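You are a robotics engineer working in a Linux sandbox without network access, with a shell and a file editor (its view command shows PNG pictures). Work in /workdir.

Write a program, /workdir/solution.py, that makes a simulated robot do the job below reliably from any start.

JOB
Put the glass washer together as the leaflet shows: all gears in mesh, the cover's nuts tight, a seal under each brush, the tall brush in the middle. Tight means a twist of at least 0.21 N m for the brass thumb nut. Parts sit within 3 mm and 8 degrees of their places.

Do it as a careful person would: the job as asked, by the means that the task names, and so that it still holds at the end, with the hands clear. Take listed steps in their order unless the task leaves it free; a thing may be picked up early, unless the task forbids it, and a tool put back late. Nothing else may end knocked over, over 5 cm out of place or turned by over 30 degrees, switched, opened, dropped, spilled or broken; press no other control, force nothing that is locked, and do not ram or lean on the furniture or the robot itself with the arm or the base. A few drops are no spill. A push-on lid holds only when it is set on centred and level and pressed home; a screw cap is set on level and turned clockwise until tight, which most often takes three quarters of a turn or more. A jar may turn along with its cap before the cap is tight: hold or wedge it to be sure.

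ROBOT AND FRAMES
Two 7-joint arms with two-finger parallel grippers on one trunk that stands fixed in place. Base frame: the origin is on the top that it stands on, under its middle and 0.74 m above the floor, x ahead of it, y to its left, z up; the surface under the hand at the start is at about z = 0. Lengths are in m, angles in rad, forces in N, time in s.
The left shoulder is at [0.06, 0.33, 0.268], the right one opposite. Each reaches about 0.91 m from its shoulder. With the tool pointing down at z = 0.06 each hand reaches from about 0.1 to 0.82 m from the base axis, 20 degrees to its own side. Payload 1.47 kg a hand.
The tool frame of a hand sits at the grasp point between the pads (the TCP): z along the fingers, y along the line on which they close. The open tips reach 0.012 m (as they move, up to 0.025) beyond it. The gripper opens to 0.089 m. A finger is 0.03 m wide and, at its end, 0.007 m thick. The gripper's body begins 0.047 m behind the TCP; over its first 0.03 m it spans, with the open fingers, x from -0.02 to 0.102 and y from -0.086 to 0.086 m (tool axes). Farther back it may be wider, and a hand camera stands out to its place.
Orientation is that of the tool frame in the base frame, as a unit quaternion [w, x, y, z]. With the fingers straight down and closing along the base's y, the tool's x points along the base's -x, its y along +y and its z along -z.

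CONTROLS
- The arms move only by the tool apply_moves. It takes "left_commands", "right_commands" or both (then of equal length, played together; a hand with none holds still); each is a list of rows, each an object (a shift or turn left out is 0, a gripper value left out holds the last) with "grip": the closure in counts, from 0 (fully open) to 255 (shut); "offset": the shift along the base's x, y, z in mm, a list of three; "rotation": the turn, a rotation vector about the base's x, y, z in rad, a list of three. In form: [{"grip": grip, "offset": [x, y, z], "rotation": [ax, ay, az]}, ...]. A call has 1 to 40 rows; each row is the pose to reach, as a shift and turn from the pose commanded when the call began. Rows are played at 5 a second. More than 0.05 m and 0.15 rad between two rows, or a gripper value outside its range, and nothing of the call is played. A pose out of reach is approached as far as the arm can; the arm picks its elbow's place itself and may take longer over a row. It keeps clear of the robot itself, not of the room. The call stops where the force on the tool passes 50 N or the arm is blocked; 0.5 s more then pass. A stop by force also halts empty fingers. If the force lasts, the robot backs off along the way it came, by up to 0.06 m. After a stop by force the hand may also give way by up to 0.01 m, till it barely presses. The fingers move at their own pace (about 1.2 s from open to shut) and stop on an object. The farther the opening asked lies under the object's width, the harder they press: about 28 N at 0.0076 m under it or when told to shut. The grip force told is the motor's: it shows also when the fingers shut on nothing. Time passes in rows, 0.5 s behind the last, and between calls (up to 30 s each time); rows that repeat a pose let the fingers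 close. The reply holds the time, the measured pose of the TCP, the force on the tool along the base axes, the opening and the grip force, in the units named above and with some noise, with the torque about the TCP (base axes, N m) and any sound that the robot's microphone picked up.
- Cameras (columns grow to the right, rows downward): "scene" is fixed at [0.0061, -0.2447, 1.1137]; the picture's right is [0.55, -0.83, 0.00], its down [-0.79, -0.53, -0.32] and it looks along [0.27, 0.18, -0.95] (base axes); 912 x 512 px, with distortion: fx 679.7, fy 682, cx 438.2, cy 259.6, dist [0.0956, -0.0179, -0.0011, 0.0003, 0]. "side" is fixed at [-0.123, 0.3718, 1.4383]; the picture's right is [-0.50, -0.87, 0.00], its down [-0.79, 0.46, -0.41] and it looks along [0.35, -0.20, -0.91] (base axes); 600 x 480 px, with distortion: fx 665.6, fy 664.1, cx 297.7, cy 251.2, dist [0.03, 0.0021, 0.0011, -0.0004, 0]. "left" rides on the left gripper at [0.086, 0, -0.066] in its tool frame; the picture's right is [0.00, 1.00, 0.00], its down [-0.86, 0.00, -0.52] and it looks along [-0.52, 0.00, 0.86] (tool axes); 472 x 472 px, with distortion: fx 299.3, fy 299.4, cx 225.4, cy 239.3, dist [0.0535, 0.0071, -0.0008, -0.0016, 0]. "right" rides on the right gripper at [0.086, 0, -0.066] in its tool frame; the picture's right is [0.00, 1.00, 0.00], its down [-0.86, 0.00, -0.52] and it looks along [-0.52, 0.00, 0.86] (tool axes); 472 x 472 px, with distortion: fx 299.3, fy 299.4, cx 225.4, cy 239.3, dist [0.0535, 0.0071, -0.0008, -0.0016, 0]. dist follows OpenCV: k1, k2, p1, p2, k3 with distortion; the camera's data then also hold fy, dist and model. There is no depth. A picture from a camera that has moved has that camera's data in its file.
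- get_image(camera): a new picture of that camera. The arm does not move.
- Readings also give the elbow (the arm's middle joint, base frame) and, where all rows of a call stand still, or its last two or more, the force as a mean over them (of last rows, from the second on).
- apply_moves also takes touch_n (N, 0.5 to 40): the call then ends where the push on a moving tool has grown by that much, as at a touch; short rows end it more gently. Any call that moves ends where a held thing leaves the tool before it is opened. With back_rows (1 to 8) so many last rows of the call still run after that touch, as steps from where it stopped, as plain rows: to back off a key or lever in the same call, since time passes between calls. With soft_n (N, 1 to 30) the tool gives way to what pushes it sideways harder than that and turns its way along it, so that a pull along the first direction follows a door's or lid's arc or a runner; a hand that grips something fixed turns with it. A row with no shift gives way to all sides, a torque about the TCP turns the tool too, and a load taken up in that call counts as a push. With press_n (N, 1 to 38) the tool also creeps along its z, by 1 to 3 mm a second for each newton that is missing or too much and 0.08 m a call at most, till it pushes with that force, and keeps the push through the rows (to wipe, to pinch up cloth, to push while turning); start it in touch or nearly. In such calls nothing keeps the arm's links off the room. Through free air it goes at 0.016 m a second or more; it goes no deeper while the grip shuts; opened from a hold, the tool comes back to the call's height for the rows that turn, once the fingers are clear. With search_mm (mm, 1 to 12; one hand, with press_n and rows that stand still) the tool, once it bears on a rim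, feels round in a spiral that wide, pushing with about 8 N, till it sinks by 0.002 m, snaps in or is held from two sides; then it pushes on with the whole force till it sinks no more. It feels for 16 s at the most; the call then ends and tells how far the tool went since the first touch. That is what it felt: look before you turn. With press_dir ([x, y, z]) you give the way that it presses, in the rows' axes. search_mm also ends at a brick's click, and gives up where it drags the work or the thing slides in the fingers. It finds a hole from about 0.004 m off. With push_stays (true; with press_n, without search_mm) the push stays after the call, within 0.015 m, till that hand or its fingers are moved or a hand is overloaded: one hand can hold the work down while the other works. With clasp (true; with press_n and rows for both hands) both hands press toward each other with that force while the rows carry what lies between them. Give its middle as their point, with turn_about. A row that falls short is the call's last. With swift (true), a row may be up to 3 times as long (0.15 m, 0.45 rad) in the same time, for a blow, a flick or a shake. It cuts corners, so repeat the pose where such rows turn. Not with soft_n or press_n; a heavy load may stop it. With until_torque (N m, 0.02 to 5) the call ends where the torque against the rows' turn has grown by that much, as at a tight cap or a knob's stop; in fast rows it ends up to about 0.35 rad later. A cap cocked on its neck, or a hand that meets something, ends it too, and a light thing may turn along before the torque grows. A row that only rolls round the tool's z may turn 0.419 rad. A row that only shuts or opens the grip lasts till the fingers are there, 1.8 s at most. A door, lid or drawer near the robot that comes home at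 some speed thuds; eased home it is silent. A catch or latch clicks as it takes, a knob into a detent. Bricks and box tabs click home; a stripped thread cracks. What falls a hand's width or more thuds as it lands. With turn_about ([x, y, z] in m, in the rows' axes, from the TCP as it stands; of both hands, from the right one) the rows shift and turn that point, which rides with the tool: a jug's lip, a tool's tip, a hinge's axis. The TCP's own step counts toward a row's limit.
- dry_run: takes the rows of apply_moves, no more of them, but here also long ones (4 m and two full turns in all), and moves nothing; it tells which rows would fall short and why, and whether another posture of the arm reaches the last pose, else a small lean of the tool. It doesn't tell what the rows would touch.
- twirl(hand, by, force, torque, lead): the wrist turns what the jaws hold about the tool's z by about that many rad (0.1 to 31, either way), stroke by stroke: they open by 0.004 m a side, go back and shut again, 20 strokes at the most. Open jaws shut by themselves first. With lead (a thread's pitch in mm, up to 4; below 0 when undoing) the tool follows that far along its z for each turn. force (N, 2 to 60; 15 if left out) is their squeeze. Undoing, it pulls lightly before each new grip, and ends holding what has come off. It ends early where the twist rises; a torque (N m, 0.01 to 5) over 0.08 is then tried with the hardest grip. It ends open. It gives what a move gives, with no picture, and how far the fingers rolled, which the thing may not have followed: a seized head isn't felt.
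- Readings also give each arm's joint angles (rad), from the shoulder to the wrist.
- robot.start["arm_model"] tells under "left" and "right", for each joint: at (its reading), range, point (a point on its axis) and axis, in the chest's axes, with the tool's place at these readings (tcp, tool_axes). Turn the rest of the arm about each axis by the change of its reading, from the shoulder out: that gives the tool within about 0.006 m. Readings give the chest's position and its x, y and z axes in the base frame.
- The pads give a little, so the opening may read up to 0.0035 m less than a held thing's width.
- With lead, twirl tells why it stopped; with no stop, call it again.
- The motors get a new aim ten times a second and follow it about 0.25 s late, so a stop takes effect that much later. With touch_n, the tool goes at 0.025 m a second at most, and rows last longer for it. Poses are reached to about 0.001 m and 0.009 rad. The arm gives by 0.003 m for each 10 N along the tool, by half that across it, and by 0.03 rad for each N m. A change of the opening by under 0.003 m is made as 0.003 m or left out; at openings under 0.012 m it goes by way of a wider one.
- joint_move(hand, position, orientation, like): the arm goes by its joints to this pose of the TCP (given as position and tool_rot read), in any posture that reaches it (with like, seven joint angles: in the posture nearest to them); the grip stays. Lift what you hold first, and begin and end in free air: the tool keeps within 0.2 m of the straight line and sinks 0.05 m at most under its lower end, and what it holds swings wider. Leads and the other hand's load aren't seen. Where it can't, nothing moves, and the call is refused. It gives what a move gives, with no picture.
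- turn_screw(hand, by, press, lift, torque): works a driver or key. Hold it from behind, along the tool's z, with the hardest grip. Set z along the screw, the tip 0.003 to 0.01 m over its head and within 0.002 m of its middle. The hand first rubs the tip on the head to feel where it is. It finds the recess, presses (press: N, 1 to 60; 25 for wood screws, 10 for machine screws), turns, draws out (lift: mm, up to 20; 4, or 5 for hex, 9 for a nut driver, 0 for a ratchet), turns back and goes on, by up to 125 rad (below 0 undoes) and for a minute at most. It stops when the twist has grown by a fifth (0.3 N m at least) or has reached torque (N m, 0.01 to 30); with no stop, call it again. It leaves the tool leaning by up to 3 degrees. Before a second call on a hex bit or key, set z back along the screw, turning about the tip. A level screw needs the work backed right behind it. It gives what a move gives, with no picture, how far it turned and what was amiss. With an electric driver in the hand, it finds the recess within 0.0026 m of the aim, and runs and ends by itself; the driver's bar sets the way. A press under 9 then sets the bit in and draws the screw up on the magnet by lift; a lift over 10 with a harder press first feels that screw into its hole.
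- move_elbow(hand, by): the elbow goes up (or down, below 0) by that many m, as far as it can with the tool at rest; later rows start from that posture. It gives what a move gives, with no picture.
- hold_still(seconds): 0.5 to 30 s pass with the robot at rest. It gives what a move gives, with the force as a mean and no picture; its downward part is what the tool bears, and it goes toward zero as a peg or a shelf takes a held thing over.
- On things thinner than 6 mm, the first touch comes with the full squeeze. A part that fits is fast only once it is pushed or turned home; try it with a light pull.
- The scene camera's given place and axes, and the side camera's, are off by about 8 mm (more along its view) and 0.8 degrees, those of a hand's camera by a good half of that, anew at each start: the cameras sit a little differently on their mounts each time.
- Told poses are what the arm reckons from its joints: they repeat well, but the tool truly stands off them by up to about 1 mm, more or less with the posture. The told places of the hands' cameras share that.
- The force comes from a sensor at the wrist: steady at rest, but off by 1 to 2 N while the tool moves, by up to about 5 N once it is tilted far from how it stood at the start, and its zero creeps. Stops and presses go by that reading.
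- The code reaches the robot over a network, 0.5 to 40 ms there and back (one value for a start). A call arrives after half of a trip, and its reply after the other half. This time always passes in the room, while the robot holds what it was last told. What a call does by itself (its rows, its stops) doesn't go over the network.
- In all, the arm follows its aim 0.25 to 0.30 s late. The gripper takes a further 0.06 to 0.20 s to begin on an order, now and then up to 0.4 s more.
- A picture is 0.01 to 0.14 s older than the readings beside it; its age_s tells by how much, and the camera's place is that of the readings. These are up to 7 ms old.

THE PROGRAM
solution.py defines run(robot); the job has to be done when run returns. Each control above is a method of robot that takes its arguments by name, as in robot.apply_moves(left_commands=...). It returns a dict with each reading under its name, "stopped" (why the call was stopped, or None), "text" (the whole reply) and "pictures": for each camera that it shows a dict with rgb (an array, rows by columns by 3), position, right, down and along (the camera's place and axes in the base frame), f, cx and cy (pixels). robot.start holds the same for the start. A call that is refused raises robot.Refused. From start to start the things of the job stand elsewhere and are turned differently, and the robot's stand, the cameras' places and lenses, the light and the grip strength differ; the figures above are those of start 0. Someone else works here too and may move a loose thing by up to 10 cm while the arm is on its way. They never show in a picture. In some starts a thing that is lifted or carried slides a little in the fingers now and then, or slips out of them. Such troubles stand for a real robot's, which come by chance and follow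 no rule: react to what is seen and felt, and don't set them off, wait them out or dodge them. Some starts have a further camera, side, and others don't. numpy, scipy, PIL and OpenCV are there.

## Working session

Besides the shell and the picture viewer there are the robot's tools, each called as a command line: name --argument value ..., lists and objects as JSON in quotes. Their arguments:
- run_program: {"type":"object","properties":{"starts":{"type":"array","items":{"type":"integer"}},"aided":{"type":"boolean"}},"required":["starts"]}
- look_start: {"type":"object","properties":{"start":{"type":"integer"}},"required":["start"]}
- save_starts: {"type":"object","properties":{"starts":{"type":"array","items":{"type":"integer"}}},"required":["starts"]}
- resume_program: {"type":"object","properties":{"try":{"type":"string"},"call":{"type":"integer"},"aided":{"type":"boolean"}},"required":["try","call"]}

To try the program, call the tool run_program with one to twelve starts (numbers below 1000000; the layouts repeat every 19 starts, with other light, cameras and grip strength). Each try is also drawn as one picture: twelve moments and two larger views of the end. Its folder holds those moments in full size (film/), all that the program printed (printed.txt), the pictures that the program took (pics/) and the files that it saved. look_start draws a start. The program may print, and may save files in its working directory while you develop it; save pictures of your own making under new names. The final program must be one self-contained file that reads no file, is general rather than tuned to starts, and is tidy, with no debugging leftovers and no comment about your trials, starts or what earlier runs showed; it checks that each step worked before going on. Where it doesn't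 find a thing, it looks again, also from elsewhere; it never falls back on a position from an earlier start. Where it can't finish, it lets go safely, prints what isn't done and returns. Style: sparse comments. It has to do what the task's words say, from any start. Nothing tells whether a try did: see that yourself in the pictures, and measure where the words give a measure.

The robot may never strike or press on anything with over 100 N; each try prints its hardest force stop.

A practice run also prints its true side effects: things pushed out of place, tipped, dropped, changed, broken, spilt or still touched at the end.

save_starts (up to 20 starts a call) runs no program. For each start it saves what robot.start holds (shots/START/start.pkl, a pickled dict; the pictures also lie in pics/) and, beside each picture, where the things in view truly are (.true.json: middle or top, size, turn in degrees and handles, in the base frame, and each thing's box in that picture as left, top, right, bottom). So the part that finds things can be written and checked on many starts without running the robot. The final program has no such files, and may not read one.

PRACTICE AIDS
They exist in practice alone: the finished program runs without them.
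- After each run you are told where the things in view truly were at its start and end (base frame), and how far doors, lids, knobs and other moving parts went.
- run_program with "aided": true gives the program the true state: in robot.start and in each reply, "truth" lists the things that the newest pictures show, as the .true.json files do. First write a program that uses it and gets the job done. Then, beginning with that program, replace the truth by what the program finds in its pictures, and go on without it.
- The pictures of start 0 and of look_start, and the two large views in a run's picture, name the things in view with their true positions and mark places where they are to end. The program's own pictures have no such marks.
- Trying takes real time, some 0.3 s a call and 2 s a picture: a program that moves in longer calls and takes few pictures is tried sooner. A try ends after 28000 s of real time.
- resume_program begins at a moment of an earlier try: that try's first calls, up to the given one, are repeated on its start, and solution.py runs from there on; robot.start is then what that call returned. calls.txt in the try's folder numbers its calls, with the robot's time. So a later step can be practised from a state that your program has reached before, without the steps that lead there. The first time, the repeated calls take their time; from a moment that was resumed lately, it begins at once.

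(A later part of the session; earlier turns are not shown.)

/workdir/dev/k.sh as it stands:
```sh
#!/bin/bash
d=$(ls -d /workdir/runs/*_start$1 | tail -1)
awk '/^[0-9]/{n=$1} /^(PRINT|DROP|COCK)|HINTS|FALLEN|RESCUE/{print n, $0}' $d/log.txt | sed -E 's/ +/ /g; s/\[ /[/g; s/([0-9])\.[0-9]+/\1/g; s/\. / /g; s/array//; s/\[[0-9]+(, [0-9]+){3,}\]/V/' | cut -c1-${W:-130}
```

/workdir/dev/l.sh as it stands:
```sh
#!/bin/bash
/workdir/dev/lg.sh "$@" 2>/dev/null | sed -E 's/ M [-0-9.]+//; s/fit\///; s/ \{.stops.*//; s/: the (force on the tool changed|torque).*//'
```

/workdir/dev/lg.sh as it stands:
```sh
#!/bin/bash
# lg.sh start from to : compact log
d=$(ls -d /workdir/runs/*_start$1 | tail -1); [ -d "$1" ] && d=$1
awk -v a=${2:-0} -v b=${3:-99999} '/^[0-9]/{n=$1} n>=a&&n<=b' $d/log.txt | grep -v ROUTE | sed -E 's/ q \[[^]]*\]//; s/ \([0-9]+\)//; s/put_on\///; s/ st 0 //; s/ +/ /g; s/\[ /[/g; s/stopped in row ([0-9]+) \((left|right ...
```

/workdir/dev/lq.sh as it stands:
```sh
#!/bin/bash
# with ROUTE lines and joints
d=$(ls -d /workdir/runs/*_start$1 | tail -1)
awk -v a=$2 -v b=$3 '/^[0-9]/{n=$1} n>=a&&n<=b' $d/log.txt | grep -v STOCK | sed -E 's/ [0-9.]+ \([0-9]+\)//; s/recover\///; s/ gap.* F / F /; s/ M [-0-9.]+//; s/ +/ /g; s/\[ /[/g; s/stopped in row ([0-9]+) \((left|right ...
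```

run_program --starts '[0,1,2,3,4,5,7,8,9,14,17,18]' --aided true

```text
start 0: the program ran to its end; ended at 1939 s after 1093 calls; force stops 0; side effects: none; picture: runs/026_start0/film.png
truly, at the start (base frame, m): glass washer base middle [0.28, 0.054, 0.044], turned 173.0 degrees; gear cover middle [0.386, 0.338, 0.016], turned -85.0 degrees; orange drive pinion middle [0.319, -0.383, 0.013], turned -92.0 degrees; white brush gear middle [0.234, -0.194, 0.048], turned -92.0 degrees; shaft seal middle [0.394, -0.182, 0.01], turned -92.0 degrees; short brush middle [0.219, 0.416, 0.06], turned -85.0 degrees; white brush gear middle [0.232, -0.287, 0.048], turned -92.0 degrees; shaft seal middle [0.393, -0.237, 0.01], turned -92.0 degrees; short brush middle [0.227, 0.324, 0.06], turned -85.0 degrees; white brush gear middle [0.229, -0.38, 0.048], turned -92.0 degrees; shaft seal middle [0.392, -0.292, 0.01], turned -92.0 degrees; short brush middle [0.235, 0.233, 0.06], turned -85.0 degrees; white brush gear middle [0.324, -0.197, 0.048], turned -92.0 degrees; shaft seal middle [0.39, -0.347, 0.01], turned -92.0 degrees; short brush middle [0.464, -0.194, 0.06], turned -92.0 degrees; white brush gear middle [0.322, -0.29, 0.048], turned -92.0 degrees
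truly, at the end (base frame, m): glass washer base middle [0.28, 0.054, 0.044], turned 173.0 degrees; gear cover middle [0.386, 0.337, 0.016], turned -86.0 degrees; orange drive pinion middle [0.187, 0.024, 0.058], turned -79.0 degrees; white brush gear middle [0.326, 0.089, 0.093], turned -38.0 degrees; shaft seal middle [0.394, -0.182, 0.01], turned -92.0 degrees; short brush middle [0.219, 0.416, 0.06], turned -85.0 degrees; white brush gear middle [0.28, 0.054, 0.093], turned -52.0 degrees; shaft seal middle [0.393, -0.237, 0.01], turned -92.0 degrees; short brush middle [0.227, 0.324, 0.06], turned -85.0 degrees; white brush gear middle [0.235, 0.018, 0.093], turned -64.0 degrees; shaft seal middle [0.392, -0.292, 0.01], turned -92.0 degrees; short brush middle [0.235, 0.233, 0.06], turned -85.0 degrees; white brush gear middle [0.316, 0.008, 0.093], turned -70.0 degrees; shaft seal middle [0.39, -0.347, 0.01], turned -92.0 degrees; short brush middle [0.464, -0.193, 0.06], turned -93.0 degrees; white brush gear middle [0.3, 0.08, 0.071], turned 50.0 degrees
1 the fingers missed the gear
2 X gear
5 X gear
5 no gear stands ready
5 no gear stands ready
5 no gear stands ready
5 no gear stands ready
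6 X cover
6 the cover does not go on
6 the cover does not go on
6 the cover does not go on
6 the cover does not go on
7 X nut
sim 1939 s, real 4668 s, cpu 991 s

start 1: the program ran to its end; ended at 1595 s after 1029 calls; force stops 0; side effects: none; picture: runs/026_start1/film.png
truly, at the start (base frame, m): glass washer base middle [0.307, 0.024, 0.044], turned 163.0 degrees; gear cover middle [0.418, 0.332, 0.016], turned -89.0 degrees; orange drive pinion middle [0.337, -0.367, 0.013], turned -84.0 degrees; white brush gear middle [0.228, -0.192, 0.048], turned -84.0 degrees; shaft seal middle [0.386, -0.158, 0.01], turned -84.0 degrees; short brush middle [0.256, 0.42, 0.06], turned -89.0 degrees; white brush gear middle [0.238, -0.284, 0.048], turned -84.0 degrees; shaft seal middle [0.392, -0.213, 0.01], turned -84.0 degrees; short brush middle [0.258, 0.328, 0.06], turned -89.0 degrees; white brush gear middle [0.165, -0.435, 0.043], turned -6.0 degrees; shaft seal middle [0.397, -0.268, 0.01], turned -84.0 degrees; short brush middle [0.261, 0.236, 0.06], turned -89.0 degrees; white brush gear middle [0.318, -0.182, 0.048], turned -84.0 degrees; shaft seal middle [0.403, -0.322, 0.01], turned -84.0 degrees; short brush middle [0.457, -0.161, 0.06], turned -84.0 degrees; white brush gear middle [0.328, -0.275, 0.048], turned -84.0 degrees
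truly, at the end (base frame, m): glass washer base middle [0.307, 0.024, 0.044], turned 163.0 degrees; gear cover middle [0.307, 0.023, 0.079], turned 163.0 degrees; orange drive pinion middle [0.337, -0.367, 0.013], turned -84.0 degrees; white brush gear middle [0.358, 0.051, 0.093], turned -77.0 degrees; shaft seal middle [0.358, 0.052, 0.078], turned 138.0 degrees; short brush middle [0.358, 0.051, 0.138], turned -135.0 degrees; white brush gear middle [0.306, 0.024, 0.093], turned -34.0 degrees; shaft seal middle [0.334, -0.027, 0.078], turned -25.0 degrees; short brush middle [0.255, -0.003, 0.138], turned -105.0 degrees; white brush gear middle [0.255, -0.003, 0.093], turned 77.0 degrees; shaft seal middle [0.307, 0.024, 0.094], turned -41.0 degrees; short brush middle [0.333, -0.027, 0.138], turned -105.0 degrees; white brush gear middle [0.279, 0.075, 0.093], turned -47.0 degrees; shaft seal middle [0.255, -0.003, 0.078], turned -41.0 degrees; short brush middle [0.644, -0.23, 0.025], turned 142.0 degrees; white brush gear middle [0.334, -0.027, 0.093], turned -47.0 degrees
6 the cover slipped out of the hand
6 the cover slipped out of the hand
14 X short brush
17 no short brush stands ready
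17 the right arm has no clear way
17 the right arm has no clear way
17 the right arm has no clear way
17 the hand met something at the short brush
18 X tall brush
sim 1595 s, real 3844 s, cpu 461 s

start 2: the program ran to its end; ended at 855 s after 512 calls; force stops 0; side effects: none; picture: runs/026_start2/film.png
truly, at the start (base frame, m): glass washer base middle [0.273, 0.015, 0.044], turned 5.0 degrees; gear cover middle [0.409, 0.307, 0.016], turned -90.0 degrees; orange drive pinion middle [0.342, -0.374, 0.013], turned -87.0 degrees; white brush gear middle [0.242, -0.193, 0.048], turned -87.0 degrees; shaft seal middle [0.401, -0.167, 0.01], turned -87.0 degrees; short brush middle [0.209, 0.431, 0.06], turned 123.0 degrees; white brush gear middle [0.247, -0.286, 0.048], turned -87.0 degrees; shaft seal middle [0.404, -0.222, 0.01], turned -87.0 degrees; short brush middle [0.249, 0.307, 0.06], turned -90.0 degrees; white brush gear middle [0.203, -0.474, 0.043], turned -127.0 degrees; shaft seal middle [0.407, -0.277, 0.01], turned -87.0 degrees; short brush middle [0.249, 0.215, 0.06], turned -90.0 degrees; white brush gear middle [0.332, -0.188, 0.048], turned -87.0 degrees; shaft seal middle [0.41, -0.332, 0.01], turned -87.0 degrees; short brush middle [0.471, -0.173, 0.06], turned -87.0 degrees; white brush gear middle [0.337, -0.281, 0.048], turned -87.0 degrees
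truly, at the end (base frame, m): glass washer base middle [0.273, 0.015, 0.044], turned 5.0 degrees; gear cover middle [0.273, 0.014, 0.079], turned -175.0 degrees; orange drive pinion middle [0.359, 0.063, 0.058], turned 101.0 degrees; white brush gear middle [0.229, 0.053, 0.093], turned -18.0 degrees; shaft seal middle [0.401, -0.167, 0.01], turned -86.0 degrees; short brush middle [0.209, 0.431, 0.06], turned 123.0 degrees; white brush gear middle [0.317, -0.023, 0.093], turned -108.0 degrees; shaft seal middle [0.404, -0.222, 0.01], turned -87.0 degrees; short brush middle [0.249, 0.307, 0.06], turned -90.0 degrees; white brush gear middle [0.311, 0.059, 0.093], turned -75.0 degrees; shaft seal middle [0.407, -0.277, 0.01], turned -87.0 degrees; short brush middle [0.249, 0.215, 0.06], turned -90.0 degrees; white brush gear middle [0.236, -0.029, 0.093], turned -49.0 degrees; shaft seal middle [0.41, -0.332, 0.01], turned -87.0 degrees; short brush middle [0.471, -0.173, 0.06], turned -87.0 degrees; white brush gear middle [0.273, 0.015, 0.093], turned -19.0 degrees
2 X gear
5 X gear
6 X cover
6 the cover slipped out of the hand
7 X nut
sim 855 s, real 2275 s, cpu 431 s

start 3: the program ran to its end; ended at 2041 s after 1237 calls; force stops 0; side effects: none; picture: runs/026_start3/film.png
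truly, at the start (base frame, m): glass washer base middle [0.321, 0.128, 0.044], turned -160.0 degrees; gear cover middle [0.398, 0.428, 0.016], turned -91.0 degrees; orange drive pinion middle [0.389, -0.27, 0.013], turned -85.0 degrees; white brush gear middle [0.284, -0.092, 0.048], turned -85.0 degrees; shaft seal middle [0.442, -0.062, 0.01], turned -85.0 degrees; short brush middle [0.154, 0.519, 0.055], turned -20.0 degrees; white brush gear middle [0.292, -0.185, 0.048], turned -85.0 degrees; shaft seal middle [0.447, -0.117, 0.01], turned -85.0 degrees; short brush middle [0.238, 0.43, 0.06], turned -91.0 degrees; white brush gear middle [0.252, -0.383, 0.043], turned -102.0 degrees; shaft seal middle [0.451, -0.172, 0.01], turned -85.0 degrees; short brush middle [0.237, 0.338, 0.06], turned -91.0 degrees; white brush gear middle [0.374, -0.085, 0.048], turned -85.0 degrees; shaft seal middle [0.455, -0.227, 0.01], turned -85.0 degrees; short brush middle [0.513, -0.067, 0.06], turned -85.0 degrees; white brush gear middle [0.381, -0.177, 0.048], turned -85.0 degrees
truly, at the end (base frame, m): glass washer base middle [0.321, 0.128, 0.044], turned -160.0 degrees; gear cover middle [0.321, 0.126, 0.079], turned -160.0 degrees; orange drive pinion middle [0.389, -0.27, 0.013], turned -85.0 degrees; white brush gear middle [0.346, 0.18, 0.093], turned -67.0 degrees; shaft seal middle [0.346, 0.181, 0.078], turned 146.0 degrees; short brush middle [0.269, 0.152, 0.138], turned -92.0 degrees; white brush gear middle [0.321, 0.127, 0.093], turned -57.0 degrees; short brush middle [0.374, 0.103, 0.138], turned -130.0 degrees; shaft seal middle [0.321, 0.128, 0.094], turned -59.0 degrees; short brush middle [0.297, 0.075, 0.138], turned -160.0 degrees; shaft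 seal middle [0.297, 0.075, 0.078], turned -35.0 degrees; short brush middle [0.43, 0.021, 0.026], turned -38.0 degrees; shaft seal middle [0.269, 0.152, 0.078], turned -98.0 degrees; tall brush middle [0.28, -0.057, 0.036], turned 11.0 degrees; brass thumb nut middle [0.225, 0.092, 0.081], turned 46.0 degrees; brass thumb nut middle [0.418, 0.163, 0.081], turned -19.0 degrees
7 the nut is not where it was seen
14 X short brush
17 no short brush stands ready
17 X short brush
17 no short brush stands ready
17 no short brush stands ready
17 the hand met something at the short brush
18 X tall brush
18 no tall brush stands ready
18 no tall brush stands ready
18 no tall brush stands ready
18 no tall brush stands ready
sim 2041 s, real 4635 s, cpu 807 s

start 4: the program ran to its end; ended at 1369 s after 870 calls; force stops 0; side effects: none; picture: runs/026_start4/film.png
truly, at the start (base frame, m): glass washer base middle [0.308, 0.003, 0.044], turned -178.0 degrees; gear cover middle [0.364, 0.276, 0.016], turned -89.0 degrees; orange drive pinion middle [0.267, -0.439, 0.013], turned -91.0 degrees; white brush gear middle [0.179, -0.251, 0.048], turned -91.0 degrees; shaft seal middle [0.34, -0.236, 0.01], turned -91.0 degrees; short brush middle [0.186, 0.397, 0.06], turned 175.0 degrees; white brush gear middle [0.178, -0.344, 0.048], turned -91.0 degrees; shaft seal middle [0.339, -0.291, 0.01], turned -91.0 degrees; short brush middle [0.204, 0.273, 0.06], turned -89.0 degrees; shaft seal middle [0.338, -0.346, 0.01], turned -91.0 degrees; short brush middle [0.206, 0.181, 0.06], turned -89.0 degrees; white brush gear middle [0.269, -0.253, 0.048], turned -91.0 degrees; shaft seal middle [0.338, -0.401, 0.01], turned -91.0 degrees; short brush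 middle [0.409, -0.247, 0.06], turned -91.0 degrees; white brush gear middle [0.268, -0.346, 0.048], turned -91.0 degrees; shaft seal middle [0.337, -0.456, 0.01], turned -91.0 degrees
truly, at the end (base frame, m): glass washer base middle [0.308, 0.003, 0.044], turned -178.0 degrees; gear cover middle [0.308, 0.002, 0.079], turned -178.0 degrees; orange drive pinion middle [0.267, -0.439, 0.013], turned -91.0 degrees; white brush gear middle [0.266, 0.042, 0.093], turned -58.0 degrees; shaft seal middle [0.351, -0.037, 0.078], turned 159.0 degrees; short brush middle [0.186, 0.397, 0.06], turned 175.0 degrees; white brush gear middle [0.35, -0.037, 0.093], turned -59.0 degrees; shaft seal middle [0.308, 0.003, 0.094], turned -27.0 degrees; short brush middle [0.347, 0.045, 0.138], turned -83.0 degrees; white brush gear middle [0.268, -0.04, 0.093], turned 66.0 degrees; shaft seal middle [0.268, -0.04, 0.078], turned -34.0 degrees; short brush middle [0.266, 0.042, 0.134], turned -146.0 degrees; white brush gear middle [0.348, 0.045, 0.093], turned 3.0 degrees; shaft seal middle [0.28, -0.01, 0.078], turned -48.0 degrees; short brush middle [0.35, -0.037, 0.138], turned -3.0 degrees; white brush gear middle [0.308, 0.002, 0.093], turned -15.0 degrees
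9 the seal fell off its shaft
13 the hand met something at the seal
13 the hand met something at the seal
13 the hand met something at the seal
13 the hand met something at the seal
13 the hand met something at the seal
14 X short brush
14 stopped (right hand): the arm was blocked (forearm on someth
14 stopped (right hand): the arm was blocked (forearm on someth
14 stopped (right hand): the arm was blocked; the commanded pos
14 stopped (right hand): the arm was blocked (forearm on someth
17 X short brush
18 X tall brush
sim 1369 s, real 3296 s, cpu 256 s

start 5: the program ran to its end; ended at 1989 s after 1085 calls; force stops 0; side effects: none; picture: runs/026_start5/film.png
truly, at the start (base frame, m): glass washer base middle [0.28, -0.069, 0.044], turned 15.0 degrees; gear cover middle [0.419, 0.213, 0.016], turned -89.0 degrees; orange drive pinion middle [0.371, -0.463, 0.013], turned -83.0 degrees; white brush gear middle [0.259, -0.288, 0.048], turned -83.0 degrees; shaft seal middle [0.416, -0.253, 0.01], turned -83.0 degrees; short brush middle [0.12, 0.211, 0.055], turned 5.0 degrees; white brush gear middle [0.27, -0.381, 0.048], turned -83.0 degrees; shaft seal middle [0.423, -0.307, 0.01], turned -83.0 degrees; short brush middle [0.259, 0.211, 0.06], turned -89.0 degrees; white brush gear middle [0.156, -0.517, 0.043], turned -168.0 degrees; shaft seal middle [0.429, -0.362, 0.01], turned -83.0 degrees; short brush middle [0.26, 0.119, 0.06], turned -89.0 degrees; white brush gear middle [0.349, -0.278, 0.048], turned -83.0 degrees; shaft seal middle [0.436, -0.417, 0.01], turned -83.0 degrees; short brush middle [0.487, -0.254, 0.06], turned -83.0 degrees; white brush gear middle [0.36, -0.37, 0.048], turned -83.0 degrees
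truly, at the end (base frame, m): glass washer base middle [0.28, -0.069, 0.044], turned 15.0 degrees; gear cover middle [0.281, -0.07, 0.079], turned -165.0 degrees; white brush gear middle [0.252, -0.119, 0.093], turned -38.0 degrees; shaft seal middle [0.415, -0.26, 0.01], turned -80.0 degrees; short brush middle [0.12, 0.211, 0.055], turned 5.0 degrees; white brush gear middle [0.23, -0.04, 0.093], turned -38.0 degrees; shaft seal middle [0.423, -0.307, 0.01], turned -83.0 degrees; short brush middle [0.259, 0.211, 0.06], turned -89.0 degrees; white brush gear middle [0.31, -0.019, 0.093], turned -94.0 degrees; shaft seal middle [0.429, -0.362, 0.01], turned -83.0 degrees; short brush middle [0.261, 0.119, 0.06], turned -89.0 degrees; white brush gear middle [0.457, -0.205, 0.022], turned -52.0 degrees; shaft seal middle [0.436, -0.417, 0.01], turned -83.0 degrees; short brush middle [0.487, -0.254, 0.06], turned -83.0 degrees; white brush gear middle [0.281, -0.069, 0.093], turned -40.0 degrees; shaft seal middle [0.442, -0.471, 0.01], turned -83.0 degrees
2 X gear
5 X gear
5 no gear stands ready
5 no gear stands ready
5 no gear stands ready
5 no gear stands ready
6 X cover
7 X nut
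7 the nut does not go on
7 the nut does not go on
7 the nut does not go on
7 the nut does not go on
sim 1989 s, real 4756 s, cpu 1192 s

start 7: the program ran to its end; ended at 1635 s after 1042 calls; force stops 0; side effects: none; picture: runs/026_start7/film.png
truly, at the start (base frame, m): glass washer base middle [0.389, 0.051, 0.044], turned 0.0 degrees; gear cover middle [0.399, 0.37, 0.016], turned -87.0 degrees; orange drive pinion middle [0.378, -0.329, 0.013], turned -87.0 degrees; white brush gear middle [0.279, -0.148, 0.048], turned -87.0 degrees; shaft seal middle [0.438, -0.123, 0.01], turned -87.0 degrees; short brush middle [0.156, 0.38, 0.055], turned -102.0 degrees; white brush gear middle [0.284, -0.241, 0.048], turned -87.0 degrees; shaft seal middle [0.441, -0.178, 0.01], turned -87.0 degrees; short brush middle [0.239, 0.362, 0.06], turned -87.0 degrees; white brush gear middle [0.172, -0.398, 0.043], turned 70.0 degrees; shaft seal middle [0.444, -0.233, 0.01], turned -87.0 degrees; short brush middle [0.244, 0.27, 0.06], turned -87.0 degrees; white brush gear middle [0.369, -0.143, 0.048], turned -87.0 degrees; shaft seal middle [0.446, -0.288, 0.01], turned -87.0 degrees; short brush middle [0.509, -0.13, 0.06], turned -87.0 degrees; white brush gear middle [0.374, -0.236, 0.048], turned -87.0 degrees
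truly, at the end (base frame, m): glass washer base middle [0.389, 0.051, 0.044], turned 0.0 degrees; gear cover middle [0.389, 0.05, 0.079], turned 179.0 degrees; orange drive pinion middle [0.378, -0.329, 0.013], turned -87.0 degrees; white brush gear middle [0.347, 0.01, 0.093], turned -60.0 degrees; shaft seal middle [0.348, 0.01, 0.078], turned 147.0 degrees; short brush middle [0.43, 0.092, 0.138], turned 77.0 degrees; white brush gear middle [0.389, 0.05, 0.093], turned -18.0 degrees; shaft seal middle [0.348, 0.092, 0.078], turned -13.0 degrees; short brush middle [0.347, 0.011, 0.138], turned 152.0 degrees; white brush gear middle [0.43, 0.091, 0.093], turned 65.0 degrees; shaft seal middle [0.389, 0.051, 0.094], turned -28.0 degrees; short brush middle [0.43, 0.009, 0.138], turned 122.0 degrees; white brush gear middle [0.43, 0.009, 0.093], turned -89.0 degrees; shaft seal middle [0.431, 0.092, 0.078], turned -56.0 degrees; short brush middle [0.401, -0.062, 0.025], turned -90.0 degrees; white brush gear middle [0.348, 0.092, 0.093], turned -31.0 degrees
14 X short brush
17 no short brush stands ready
17 no short brush stands ready
17 no short brush stands ready
17 no short brush stands ready
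17 no short brush stands ready
18 X tall brush
sim 1635 s, real 4027 s, cpu 472 s

start 8: the program ran to its end; ended at 1044 s after 569 calls; force stops 0; side effects: none; picture: runs/026_start8/film.png
truly, at the start (base frame, m): glass washer base middle [0.292, 0.034, 0.044], turned -16.0 degrees; gear cover middle [0.4, 0.325, 0.016], turned -91.0 degrees; orange drive pinion middle [0.355, -0.383, 0.013], turned -87.0 degrees; white brush gear middle [0.254, -0.203, 0.048], turned -87.0 degrees; shaft seal middle [0.412, -0.177, 0.01], turned -87.0 degrees; short brush middle [0.213, 0.439, 0.06], turned 94.0 degrees; white brush gear middle [0.259, -0.296, 0.048], turned -87.0 degrees; shaft seal middle [0.416, -0.231, 0.01], turned -87.0 degrees; short brush middle [0.24, 0.328, 0.06], turned -91.0 degrees; white brush gear middle [0.265, -0.389, 0.048], turned -87.0 degrees; shaft seal middle [0.419, -0.286, 0.01], turned -87.0 degrees; short brush middle [0.238, 0.236, 0.06], turned -91.0 degrees; white brush gear middle [0.344, -0.198, 0.048], turned -87.0 degrees; shaft seal middle [0.422, -0.341, 0.01], turned -87.0 degrees; short brush middle [0.483, -0.182, 0.06], turned -87.0 degrees; white brush gear middle [0.349, -0.29, 0.048], turned -87.0 degrees
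truly, at the end (base frame, m): glass washer base middle [0.292, 0.033, 0.044], turned -16.0 degrees; gear cover middle [0.293, 0.033, 0.079], turned 163.0 degrees; orange drive pinion middle [0.39, 0.048, 0.058], turned 91.0 degrees; white brush gear middle [0.242, 0.006, 0.093], turned -16.0 degrees; shaft seal middle [0.413, -0.177, 0.01], turned -87.0 degrees; short brush middle [0.213, 0.439, 0.06], turned 94.0 degrees; white brush gear middle [0.265, 0.085, 0.093], turned -46.0 degrees; shaft seal middle [0.416, -0.231, 0.01], turned -87.0 degrees; short brush middle [0.24, 0.328, 0.06], turned -91.0 degrees; white brush gear middle [0.343, 0.061, 0.093], turned -12.0 degrees; shaft seal middle [0.419, -0.286, 0.01], turned -87.0 degrees; short brush middle [0.238, 0.236, 0.06], turned -91.0 degrees; white brush gear middle [0.321, -0.017, 0.093], turned -136.0 degrees; shaft seal middle [0.422, -0.341, 0.01], turned -87.0 degrees; short brush middle [0.483, -0.182, 0.06], turned -87.0 degrees; white brush gear middle [0.293, 0.033, 0.093], turned -34.0 degrees
2 X gear
5 X gear
6 X cover
6 the cover is not where it was seen
7 X nut
sim 1044 s, real 2595 s, cpu 475 s

start 9: the program ran to its end; ended at 1259 s after 709 calls; force stops 0; side effects: none; picture: runs/026_start9/film.png
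truly, at the start (base frame, m): glass washer base middle [0.274, 0.153, 0.044], turned 177.0 degrees; gear cover middle [0.415, 0.419, 0.016], turned -90.0 degrees; orange drive pinion middle [0.327, -0.272, 0.013], turned -89.0 degrees; white brush gear middle [0.235, -0.087, 0.048], turned -89.0 degrees; shaft seal middle [0.395, -0.068, 0.01], turned -89.0 degrees; short brush middle [0.113, 0.445, 0.055], turned -137.0 degrees; white brush gear middle [0.236, -0.18, 0.048], turned -89.0 degrees; shaft seal middle [0.395, -0.123, 0.01], turned -89.0 degrees; short brush middle [0.255, 0.419, 0.06], turned -90.0 degrees; white brush gear middle [0.227, -0.385, 0.043], turned -106.0 degrees; shaft seal middle [0.396, -0.178, 0.01], turned -89.0 degrees; short brush middle [0.255, 0.327, 0.06], turned -90.0 degrees; white brush gear middle [0.325, -0.086, 0.048], turned -89.0 degrees; shaft seal middle [0.397, -0.233, 0.01], turned -89.0 degrees; short brush middle [0.465, -0.077, 0.06], turned -89.0 degrees; white brush gear middle [0.326, -0.179, 0.048], turned -89.0 degrees
truly, at the end (base frame, m): glass washer base middle [0.274, 0.153, 0.044], turned 177.0 degrees; gear cover middle [0.274, 0.153, 0.079], turned 177.0 degrees; white brush gear middle [0.313, 0.11, 0.093], turned -86.0 degrees; shaft seal middle [0.387, -0.093, 0.01], turned -82.0 degrees; short brush middle [0.113, 0.445, 0.055], turned -137.0 degrees; white brush gear middle [0.235, 0.196, 0.093], turned -116.0 degrees; shaft seal middle [0.394, -0.147, 0.01], turned -82.0 degrees; short brush middle [0.255, 0.419, 0.06], turned -90.0 degrees; white brush gear middle [0.231, 0.114, 0.093], turned -53.0 degrees; shaft seal middle [0.401, -0.202, 0.01], turned -82.0 degrees; short brush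 middle [0.255, 0.327, 0.06], turned -90.0 degrees; white brush gear middle [0.317, 0.192, 0.093], turned -56.0 degrees; shaft seal middle [0.409, -0.256, 0.01], turned -82.0 degrees; short brush middle [0.456, -0.093, 0.06], turned -93.0 degrees; white brush gear middle [0.274, 0.153, 0.093], turned -58.0 degrees; shaft seal middle [0.416, -0.311, 0.01], turned -82.0 degrees
2 X gear
5 no gear stands ready
5 X gear
6 X cover
6 the cover slipped out of the hand
6 the cover slipped out of the hand
7 X nut
7 the nut is not in the hand as it should be
7 the nut does not go on
7 the nut does not go on
7 the nut does not go on
sim 1259 s, real 3190 s, cpu 653 s

start 14: the program crashed; ended at 596 s after 307 calls; force stops 0; side effects: gw gear4 is still touched; pressed on wall passage with the arm or base; picture: runs/026_start14/film.png
truly, at the start (base frame, m): glass washer base middle [0.293, 0.147, 0.044], turned -91.0 degrees; gear cover middle [0.366, 0.478, 0.016], turned -90.0 degrees; orange drive pinion middle [0.28, -0.234, 0.013], turned -90.0 degrees; white brush gear middle [0.19, -0.048, 0.048], turned -90.0 degrees; shaft seal middle [0.35, -0.031, 0.01], turned -90.0 degrees; white brush gear middle [0.19, -0.141, 0.048], turned -90.0 degrees; shaft seal middle [0.35, -0.086, 0.01], turned -90.0 degrees; short brush middle [0.206, 0.478, 0.06], turned -90.0 degrees; white brush gear middle [0.19, -0.234, 0.048], turned -90.0 degrees; shaft seal middle [0.35, -0.141, 0.01], turned -90.0 degrees; short brush middle [0.206, 0.386, 0.06], turned -90.0 degrees; white brush gear middle [0.28, -0.048, 0.048], turned -90.0 degrees; shaft seal middle [0.35, -0.196, 0.01], turned -90.0 degrees; short brush middle [0.42, -0.041, 0.06], turned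 -90.0 degrees; white brush gear middle [0.28, -0.141, 0.048], turned -90.0 degrees; shaft seal middle [0.35, -0.251, 0.01], turned -90.0 degrees
truly, at the end (base frame, m): glass washer base middle [0.293, 0.147, 0.044], turned -92.0 degrees; gear cover middle [0.366, 0.478, 0.016], turned -90.0 degrees; orange drive pinion middle [0.331, 0.056, 0.058], turned 15.0 degrees; white brush gear middle [0.253, 0.189, 0.093], turned -91.0 degrees; shaft seal middle [0.348, -0.03, 0.01], turned -90.0 degrees; white brush gear middle [0.292, 0.146, 0.093], turned -51.0 degrees; shaft seal middle [0.35, -0.086, 0.01], turned -90.0 degrees; short brush middle [0.206, 0.478, 0.06], turned -90.0 degrees; white brush gear middle [0.332, 0.104, 0.093], turned -57.0 degrees; shaft seal middle [0.35, -0.141, 0.01], turned -90.0 degrees; short brush middle [0.206, 0.386, 0.06], turned -90.0 degrees; white brush gear middle [0.335, 0.187, 0.093], turned -61.0 degrees; shaft seal middle [0.35, -0.196, 0.01], turned -90.0 degrees; short brush middle [0.42, -0.041, 0.06], turned -89.0 degrees; white brush gear middle [0.214, -0.23, 0.177], turned 89.0 degrees; shaft seal middle [0.35, -0.251, 0.01], turned -90.0 degrees
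set_down
    arm.travel(raised(tool, 40), dip=40, step=6, touch_n=6)
    ~~~~~~~~~~^^^^^^^^^^^^^^^^^^^^^^^^^^^^^^^^^^^^^^^^^^^^^
  File "solution.py", line 1073, in travel
    self.line(goal, gap=gap, **descent)
    ~~~~~~~~~^^^^^^^^^^^^^^^^^^^^^^^^^^
  File "solution.py", line 1006, in line
    return self.follow([nudged(self.aim, np.r_[shift, 1000 * swing] * k / count) for k in range(1, count + 1)],
           ~~~~~~~~~~~^^^^^^^^^^^^^^^^^^^^^^^^^^^^^^^^^^^^^^^^^^^^^^^^^^^^^^^^^^^^^^^^^^^^^^^^^^^^^^^^^^^^^^^^^
                       **options)
                       ^^^^^^^^^^
  File "solution.py", line 994, in follow
    stopped = self.command('apply_moves', **{f'{self.name}_commands': rows}, **options)
  File "solution.py", line 983, in command
    raise Trouble(stopped)
<run_path>.Trouble: stopped in row 1 (right hand): the arm was blocked (forearm on something outside); the commanded pose is now the measured one

During handling of the above exception, another exception occurred:

Traceback (most recent call last):
  File "solution.py", line 1688, in run
    try: _run(robot)
         ~~~~^^^^^^^
  File "solution.py", line 1734, in _run
    if attempt == 4: job.let_go()
                     ~~~~~~~~~~^^
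  File "solution.py", line 1598, in let_go
    self.set_down(arm)
    ~~~~~~~~~~~~~^^^^^
  File "solution.py", line 1591, in set_down
    arm.travel(raised(tool, 40), dip=40, step=6, touch_n=6)
    ~~~~~~~~~~^^^^^^^^^^^^^^^^^^^^^^^^^^^^^^^^^^^^^^^^^^^^^
  File "solution.py", line 1073, in travel
    self.line(goal, gap=gap, **descent)
    ~~~~~~~~~^^^^^^^^^^^^^^^^^^^^^^^^^^
  File "solution.py", line 1006, in line
    return self.follow([nudged(self.aim, np.r_[shift, 1000 * swing] * k / count) for k in range(1, count + 1)],
           ~~~~~~~~~~~^^^^^^^^^^^^^^^^^^^^^^^^^^^^^^^^^^^^^^^^^^^^^^^^^^^^^^^^^^^^^^^^^^^^^^^^^^^^^^^^^^^^^^^^^
  File "solution.py", line 994, in follow
    stopped = self.command('apply_moves', **{f'{self.name}_commands': rows}, **options)
  File "solution.py", line 983, in command
    raise Trouble(stopped)
<run_path>.Trouble: stopped in row 1 (right hand): the arm was blocked (forearm on something outside); the commanded pose is now the measured one

start 17: the program ran to its end; ended at 1637 s after 930 calls; force stops 0; side effects: none; picture: runs/026_start17/film.png
truly, at the start (base frame, m): glass washer base middle [0.283, 0.009, 0.044], turned 154.0 degrees; gear cover middle [0.399, 0.32, 0.016], turned -91.0 degrees; orange drive pinion middle [0.33, -0.384, 0.013], turned -90.0 degrees; white brush gear middle [0.24, -0.198, 0.048], turned -90.0 degrees; shaft seal middle [0.4, -0.181, 0.01], turned -90.0 degrees; short brush middle [0.205, 0.422, 0.06], turned 23.0 degrees; white brush gear middle [0.24, -0.291, 0.048], turned -90.0 degrees; shaft seal middle [0.4, -0.236, 0.01], turned -90.0 degrees; short brush middle [0.239, 0.322, 0.06], turned -91.0 degrees; white brush gear middle [0.246, -0.482, 0.043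], turned -124.0 degrees; shaft seal middle [0.4, -0.291, 0.01], turned -90.0 degrees; short brush middle [0.238, 0.23, 0.06], turned -91.0 degrees; white brush gear middle [0.33, -0.198, 0.048], turned -90.0 degrees; shaft seal middle [0.4, -0.346, 0.01], turned -90.0 degrees; short brush middle [0.47, -0.191, 0.06], turned -90.0 degrees; white brush gear middle [0.33, -0.291, 0.048], turned -90.0 degrees
truly, at the end (base frame, m): glass washer base middle [0.283, 0.009, 0.044], turned 154.0 degrees; gear cover middle [0.4, 0.32, 0.016], turned -91.0 degrees; orange drive pinion middle [0.185, 0.013, 0.058], turned -99.0 degrees; white brush gear middle [0.338, 0.028, 0.093], turned -22.0 degrees; shaft seal middle [0.4, -0.181, 0.01], turned -90.0 degrees; short brush middle [0.205, 0.422, 0.06], turned 23.0 degrees; white brush gear middle [0.324, 0.032, 0.073], turned 28.0 degrees; shaft seal middle [0.4, -0.236, 0.01], turned -90.0 degrees; short brush middle [0.239, 0.322, 0.06], turned -91.0 degrees; white brush gear middle [0.228, -0.009, 0.093], turned -83.0 degrees; shaft seal middle [0.4, -0.291, 0.01], turned -90.0 degrees; short brush middle [0.238, 0.23, 0.06], turned -91.0 degrees; white brush gear middle [0.301, -0.046, 0.093], turned -56.0 degrees; shaft seal middle [0.4, -0.346, 0.01], turned -90.0 degrees; short brush middle [0.47, -0.191, 0.06], turned -90.0 degrees; white brush gear middle [0.283, 0.009, 0.093], turned -15.0 degrees
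2 X gear
5 the hand met something at the gear
5 X gear
5 no gear stands ready
5 no gear stands ready
5 no gear stands ready
6 X cover
6 the cover is not where it was seen
6 the cover does not go on
6 the cover does not go on
6 the cover does not go on
7 X nut
sim 1637 s, real 4193 s, cpu 883 s

start 18: the program ran to its end; ended at 1785 s after 1112 calls; force stops 0; side effects: none; picture: runs/026_start18/film.png
truly, at the start (base frame, m): glass washer base middle [0.359, 0.131, 0.044], turned 175.0 degrees; gear cover middle [0.39, 0.458, 0.016], turned -81.0 degrees; orange drive pinion middle [0.356, -0.276, 0.013], turned -88.0 degrees; white brush gear middle [0.258, -0.094, 0.048], turned -88.0 degrees; shaft seal middle [0.418, -0.071, 0.01], turned -88.0 degrees; short brush middle [0.138, 0.494, 0.055], turned -27.0 degrees; white brush gear middle [0.262, -0.187, 0.048], turned -88.0 degrees; shaft seal middle [0.42, -0.125, 0.01], turned -88.0 degrees; short brush middle [0.233, 0.432, 0.06], turned -81.0 degrees; white brush gear middle [0.266, -0.28, 0.048], turned -88.0 degrees; shaft seal middle [0.422, -0.18, 0.01], turned -88.0 degrees; short brush middle [0.248, 0.341, 0.06], turned -81.0 degrees; white brush gear middle [0.348, -0.09, 0.048], turned -88.0 degrees; shaft seal middle [0.424, -0.235, 0.01], turned -88.0 degrees; short brush middle [0.488, -0.078, 0.06], turned -88.0 degrees; white brush gear middle [0.352, -0.183, 0.048], turned -88.0 degrees
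truly, at the end (base frame, m): glass washer base middle [0.359, 0.131, 0.044], turned 175.0 degrees; gear cover middle [0.36, 0.13, 0.079], turned 175.0 degrees; orange drive pinion middle [0.353, -0.279, 0.013], turned -88.0 degrees; white brush gear middle [0.404, 0.168, 0.093], turned -94.0 degrees; shaft seal middle [0.405, 0.168, 0.078], turned 148.0 degrees; short brush middle [0.474, 0.391, 0.031], turned 161.0 degrees; white brush gear middle [0.359, 0.131, 0.093], turned -52.0 degrees; shaft seal middle [0.397, 0.086, 0.078], turned -12.0 degrees; short brush middle [0.404, 0.168, 0.138], turned 124.0 degrees; white brush gear middle [0.315, 0.094, 0.093], turned -31.0 degrees; shaft seal middle [0.359, 0.131, 0.094], turned -59.0 degrees; short brush middle [0.315, 0.094, 0.138], turned -146.0 degrees; white brush gear middle [0.322, 0.175, 0.093], turned -65.0 degrees; shaft seal middle [0.315, 0.094, 0.078], turned -34.0 degrees; short brush middle [0.396, 0.086, 0.138], turned -125.0 degrees; white brush gear middle [0.397, 0.086, 0.093], turned -66.0 degrees
14 X short brush
17 X short brush
17 the hand met something at the short brush
17 no short brush stands ready
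17 no short brush stands ready
17 no short brush stands ready
18 X tall brush
sim 1785 s, real 4194 s, cpu 535 s
```

```bash
cd /workdir; W=100 dev/k.sh 14 | grep -v None | head -12; n=$(dev/k.sh 14 | grep -m1 "PRINT.*stopped" | cut -d' ' -f1); W=200 dev/lq.sh 14 $((n-3)) $((n+3)); echo; n=$(dev/k.sh 4 | grep -m1 "PRINT.*stopped" | cut -d' ' -f1); W=200 dev/lq.sh 4 $((n-3)) $((n+2)); grep -ho "hardest press[^}]*" runs/026_start{4,14}/log.txt | uniq; W=130 dev/l.sh 4 | grep -B7 "PRINT 13" | grep -E "PLAN|STOP" | cut -c1-125
```

```text
98 DROP gear 0 [288 -98 170]
99 PRINT 2 X gear
166 FALLEN gear [340 -10 22.] share 82 [349 -35 24] 111 -38 
166 RESCUE PLAN right 35 (125, 14, -39)
222 PRINT 5 no gear stands ready
286 FALLEN gear [336 -12 52.] share 80 [354 -31 27 ] 113 -46 
286 FALLEN gear [494 584 100.] share 60 [443 604 135] 81 -180 
286 RESCUE PLAN right 54 (125, 12, -43)
296 PRINT 5 stopped in row 1 (right hand): the arm was blocked (forearm 
299 PRINT 5 stopped in row 1 (right hand): the arm was blocked (forearm 
301 PRINT 5 stopped in row 1 (right hand): the arm was blocked (forearm 
304 PRINT 5 stopped in row 1 (right hand): the arm was blocked (forearm 
293 r rescue/take/lift/rise [363.1 -36.9 109.1] h-42.9/11.8 F [-0.9 -0.7 -1.3] q [0.83 0.11 0.03 2.27 -0.26 0.92 1.77] st 0 
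 ROUTE hazard 5.9 stops 2
294 r rescue/let_go/set_down/travel [362.8 -37.7 190.3] h-42.9/11.8 F [-0.8 -0.7 -1.3] q [0.83 -0.02 0.04 2.16 -0.22 1.14 1.71] st 0 
295 r rescue/let_go/set_down/travel [212.7 -216.9 189.2] h90.0/12.1 F [-0.9 0. -0.8] q [-0.48 -1.52 0.59 2.92 0.8 1.78 -1.89] st 0 
296 r rescue/let_go/set_down/travel [220. -227.1 189.8] h86.6/10.8 F [-0.5 -1.2 -2.1] q [0.26 -1.26 0.1 3. 0.27 1.33 -1.27] st 13 STOP1: the arm was blocked (forearm on something outside); the command
PRINT 5 STOP1: the arm was blocked (forearm 
 ROUTE hazard 7.8 stops 2
297 r let_go/set_down/travel [220.9 -227.7 331.2] h86.2/10.6 F [-0.9 -0.2 -1. ] q [0.26 -1.12 0.04 2.55 0.21 1.63 -1.21] st 11 {'the right forearm leant on something, up to 7 N': '', 'hardest press of
298 r let_go/set_down/travel [212.1 -217.6 329.4] h89.8/10.7 F [-0.3 -0.3 -1.2] q [-0.61 -1.3 0.37 2.48 0.57 1.97 -1.87] st 0 {'hardest press of base, trunk or arm so far': '295 N'}
299 r let_go/set_down/travel [215.3 -220.4 329.1] h89.0/10.5 F [-0.9 -0.3 -1.5] q [0.23 -1.11 0.08 2.54 0.25 1.65 -1.26] st 2 STOP1: the arm was blocked (forearm on something outside); the commanded p
PRINT 5 STOP1: the arm was blocked (forearm 
 ROUTE hazard 9.7 stops 2

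674 r rescue/take/lift/grip [463. -111.2 34.6] h-178.7/34.0 F [0. 0. -0.4] q [0.35 0.67 0.06 1.69 0.18 1.35 -2.85] st 0 
675 r rescue/take/lift/rise [462.9 -111.5 104.7] h-178.7/34.0 F [-0.1 -0.1 -1.2] q [0.36 0.55 0.04 1.66 0.19 1.49 -2.84] st 0 
 ROUTE hazard 19.3 stops 2
676 r rescue/let_go/set_down/travel [462.7 -111.2 210.7] h-178.8/34.0 F [-0.2 -0.3 -1.7] q [0.33 0.44 0.06 1.51 0.19 1.74 -2.79] st 7 
677 r rescue/let_go/set_down/travel [450.8 -122.7 194.5] h174.2/32.1 F [-0.1 -0.1 -1.5] q [0.38 0.35 -0.02 1.69 0.24 1.62 -2.74] st 12 stopped (right hand): the arm was blocked (forearm on something o
PRINT 14 stopped (right hand): the arm was blocked (forearm on someth
 ROUTE hazard 10.3 stops 3
678 r let_go/set_down/travel [446.3 -127.8 188.8] h171.3/31.4 F [0.3 0.1 -1.4] q [0.39 0.33 -0.04 1.73 0.23 1.59 -2.68] st 34 stopped (right hand): the arm was blocked (forearm on something outside); 
PRINT 14 stopped (right hand): the arm was blocked (forearm on someth
 ROUTE hazard 11.8 stops 3
679 r let_go/set_down/travel [439.9 -133. 181.5] h168.8/30.4 F [-0.3 0.2 -1.1] q [0.41 0.31 -0.05 1.78 0.22 1.56 -2.62] st 54 stopped (right hand): the arm was blocked; the commanded pose is now the m
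PRINT 14 stopped (right hand): the arm was blocked; the commanded pos
 ROUTE hazard 13.1 stops 3
hardest press of base, trunk or arm so far': '44 N'
hardest press of base, trunk or arm so far': '295 N'
509 739.5 r fetch/take/lower [279.9 -9.4 113.6] h39.8/0.1 gap 33.6 g 0.5 F [-0.7 -0.4 0.9]STOP6: the force on the tool
523 761.5 l fetch/take/lower [281. -8.6 113.7] h-140.0/-0.1 gap 33.6 g 0.1 F [0.7 -0.1 0. ]STOP6: the force on the tool
550 806.4 r fetch/take/lower [279.9 -10.4 113.6] h39.9/-0.2 gap 33.6 g 0.0 F [-1.5 -0.6 2.7]STOP6: the force on the to
565 830.9 l fetch/take/lower [281. -10.3 113.5] h-140.1/-0.1 gap 33.6 g 0.0 F [0.1 1.1 0.9]STOP6: the force on the tool
592 875.4 r fetch/take/lower [280. -9.6 113.4] h39.9/-0.1 gap 34.7 g 0.1 F [-0.1 0.2 -0.9]STOP6: the force on the tool 
```

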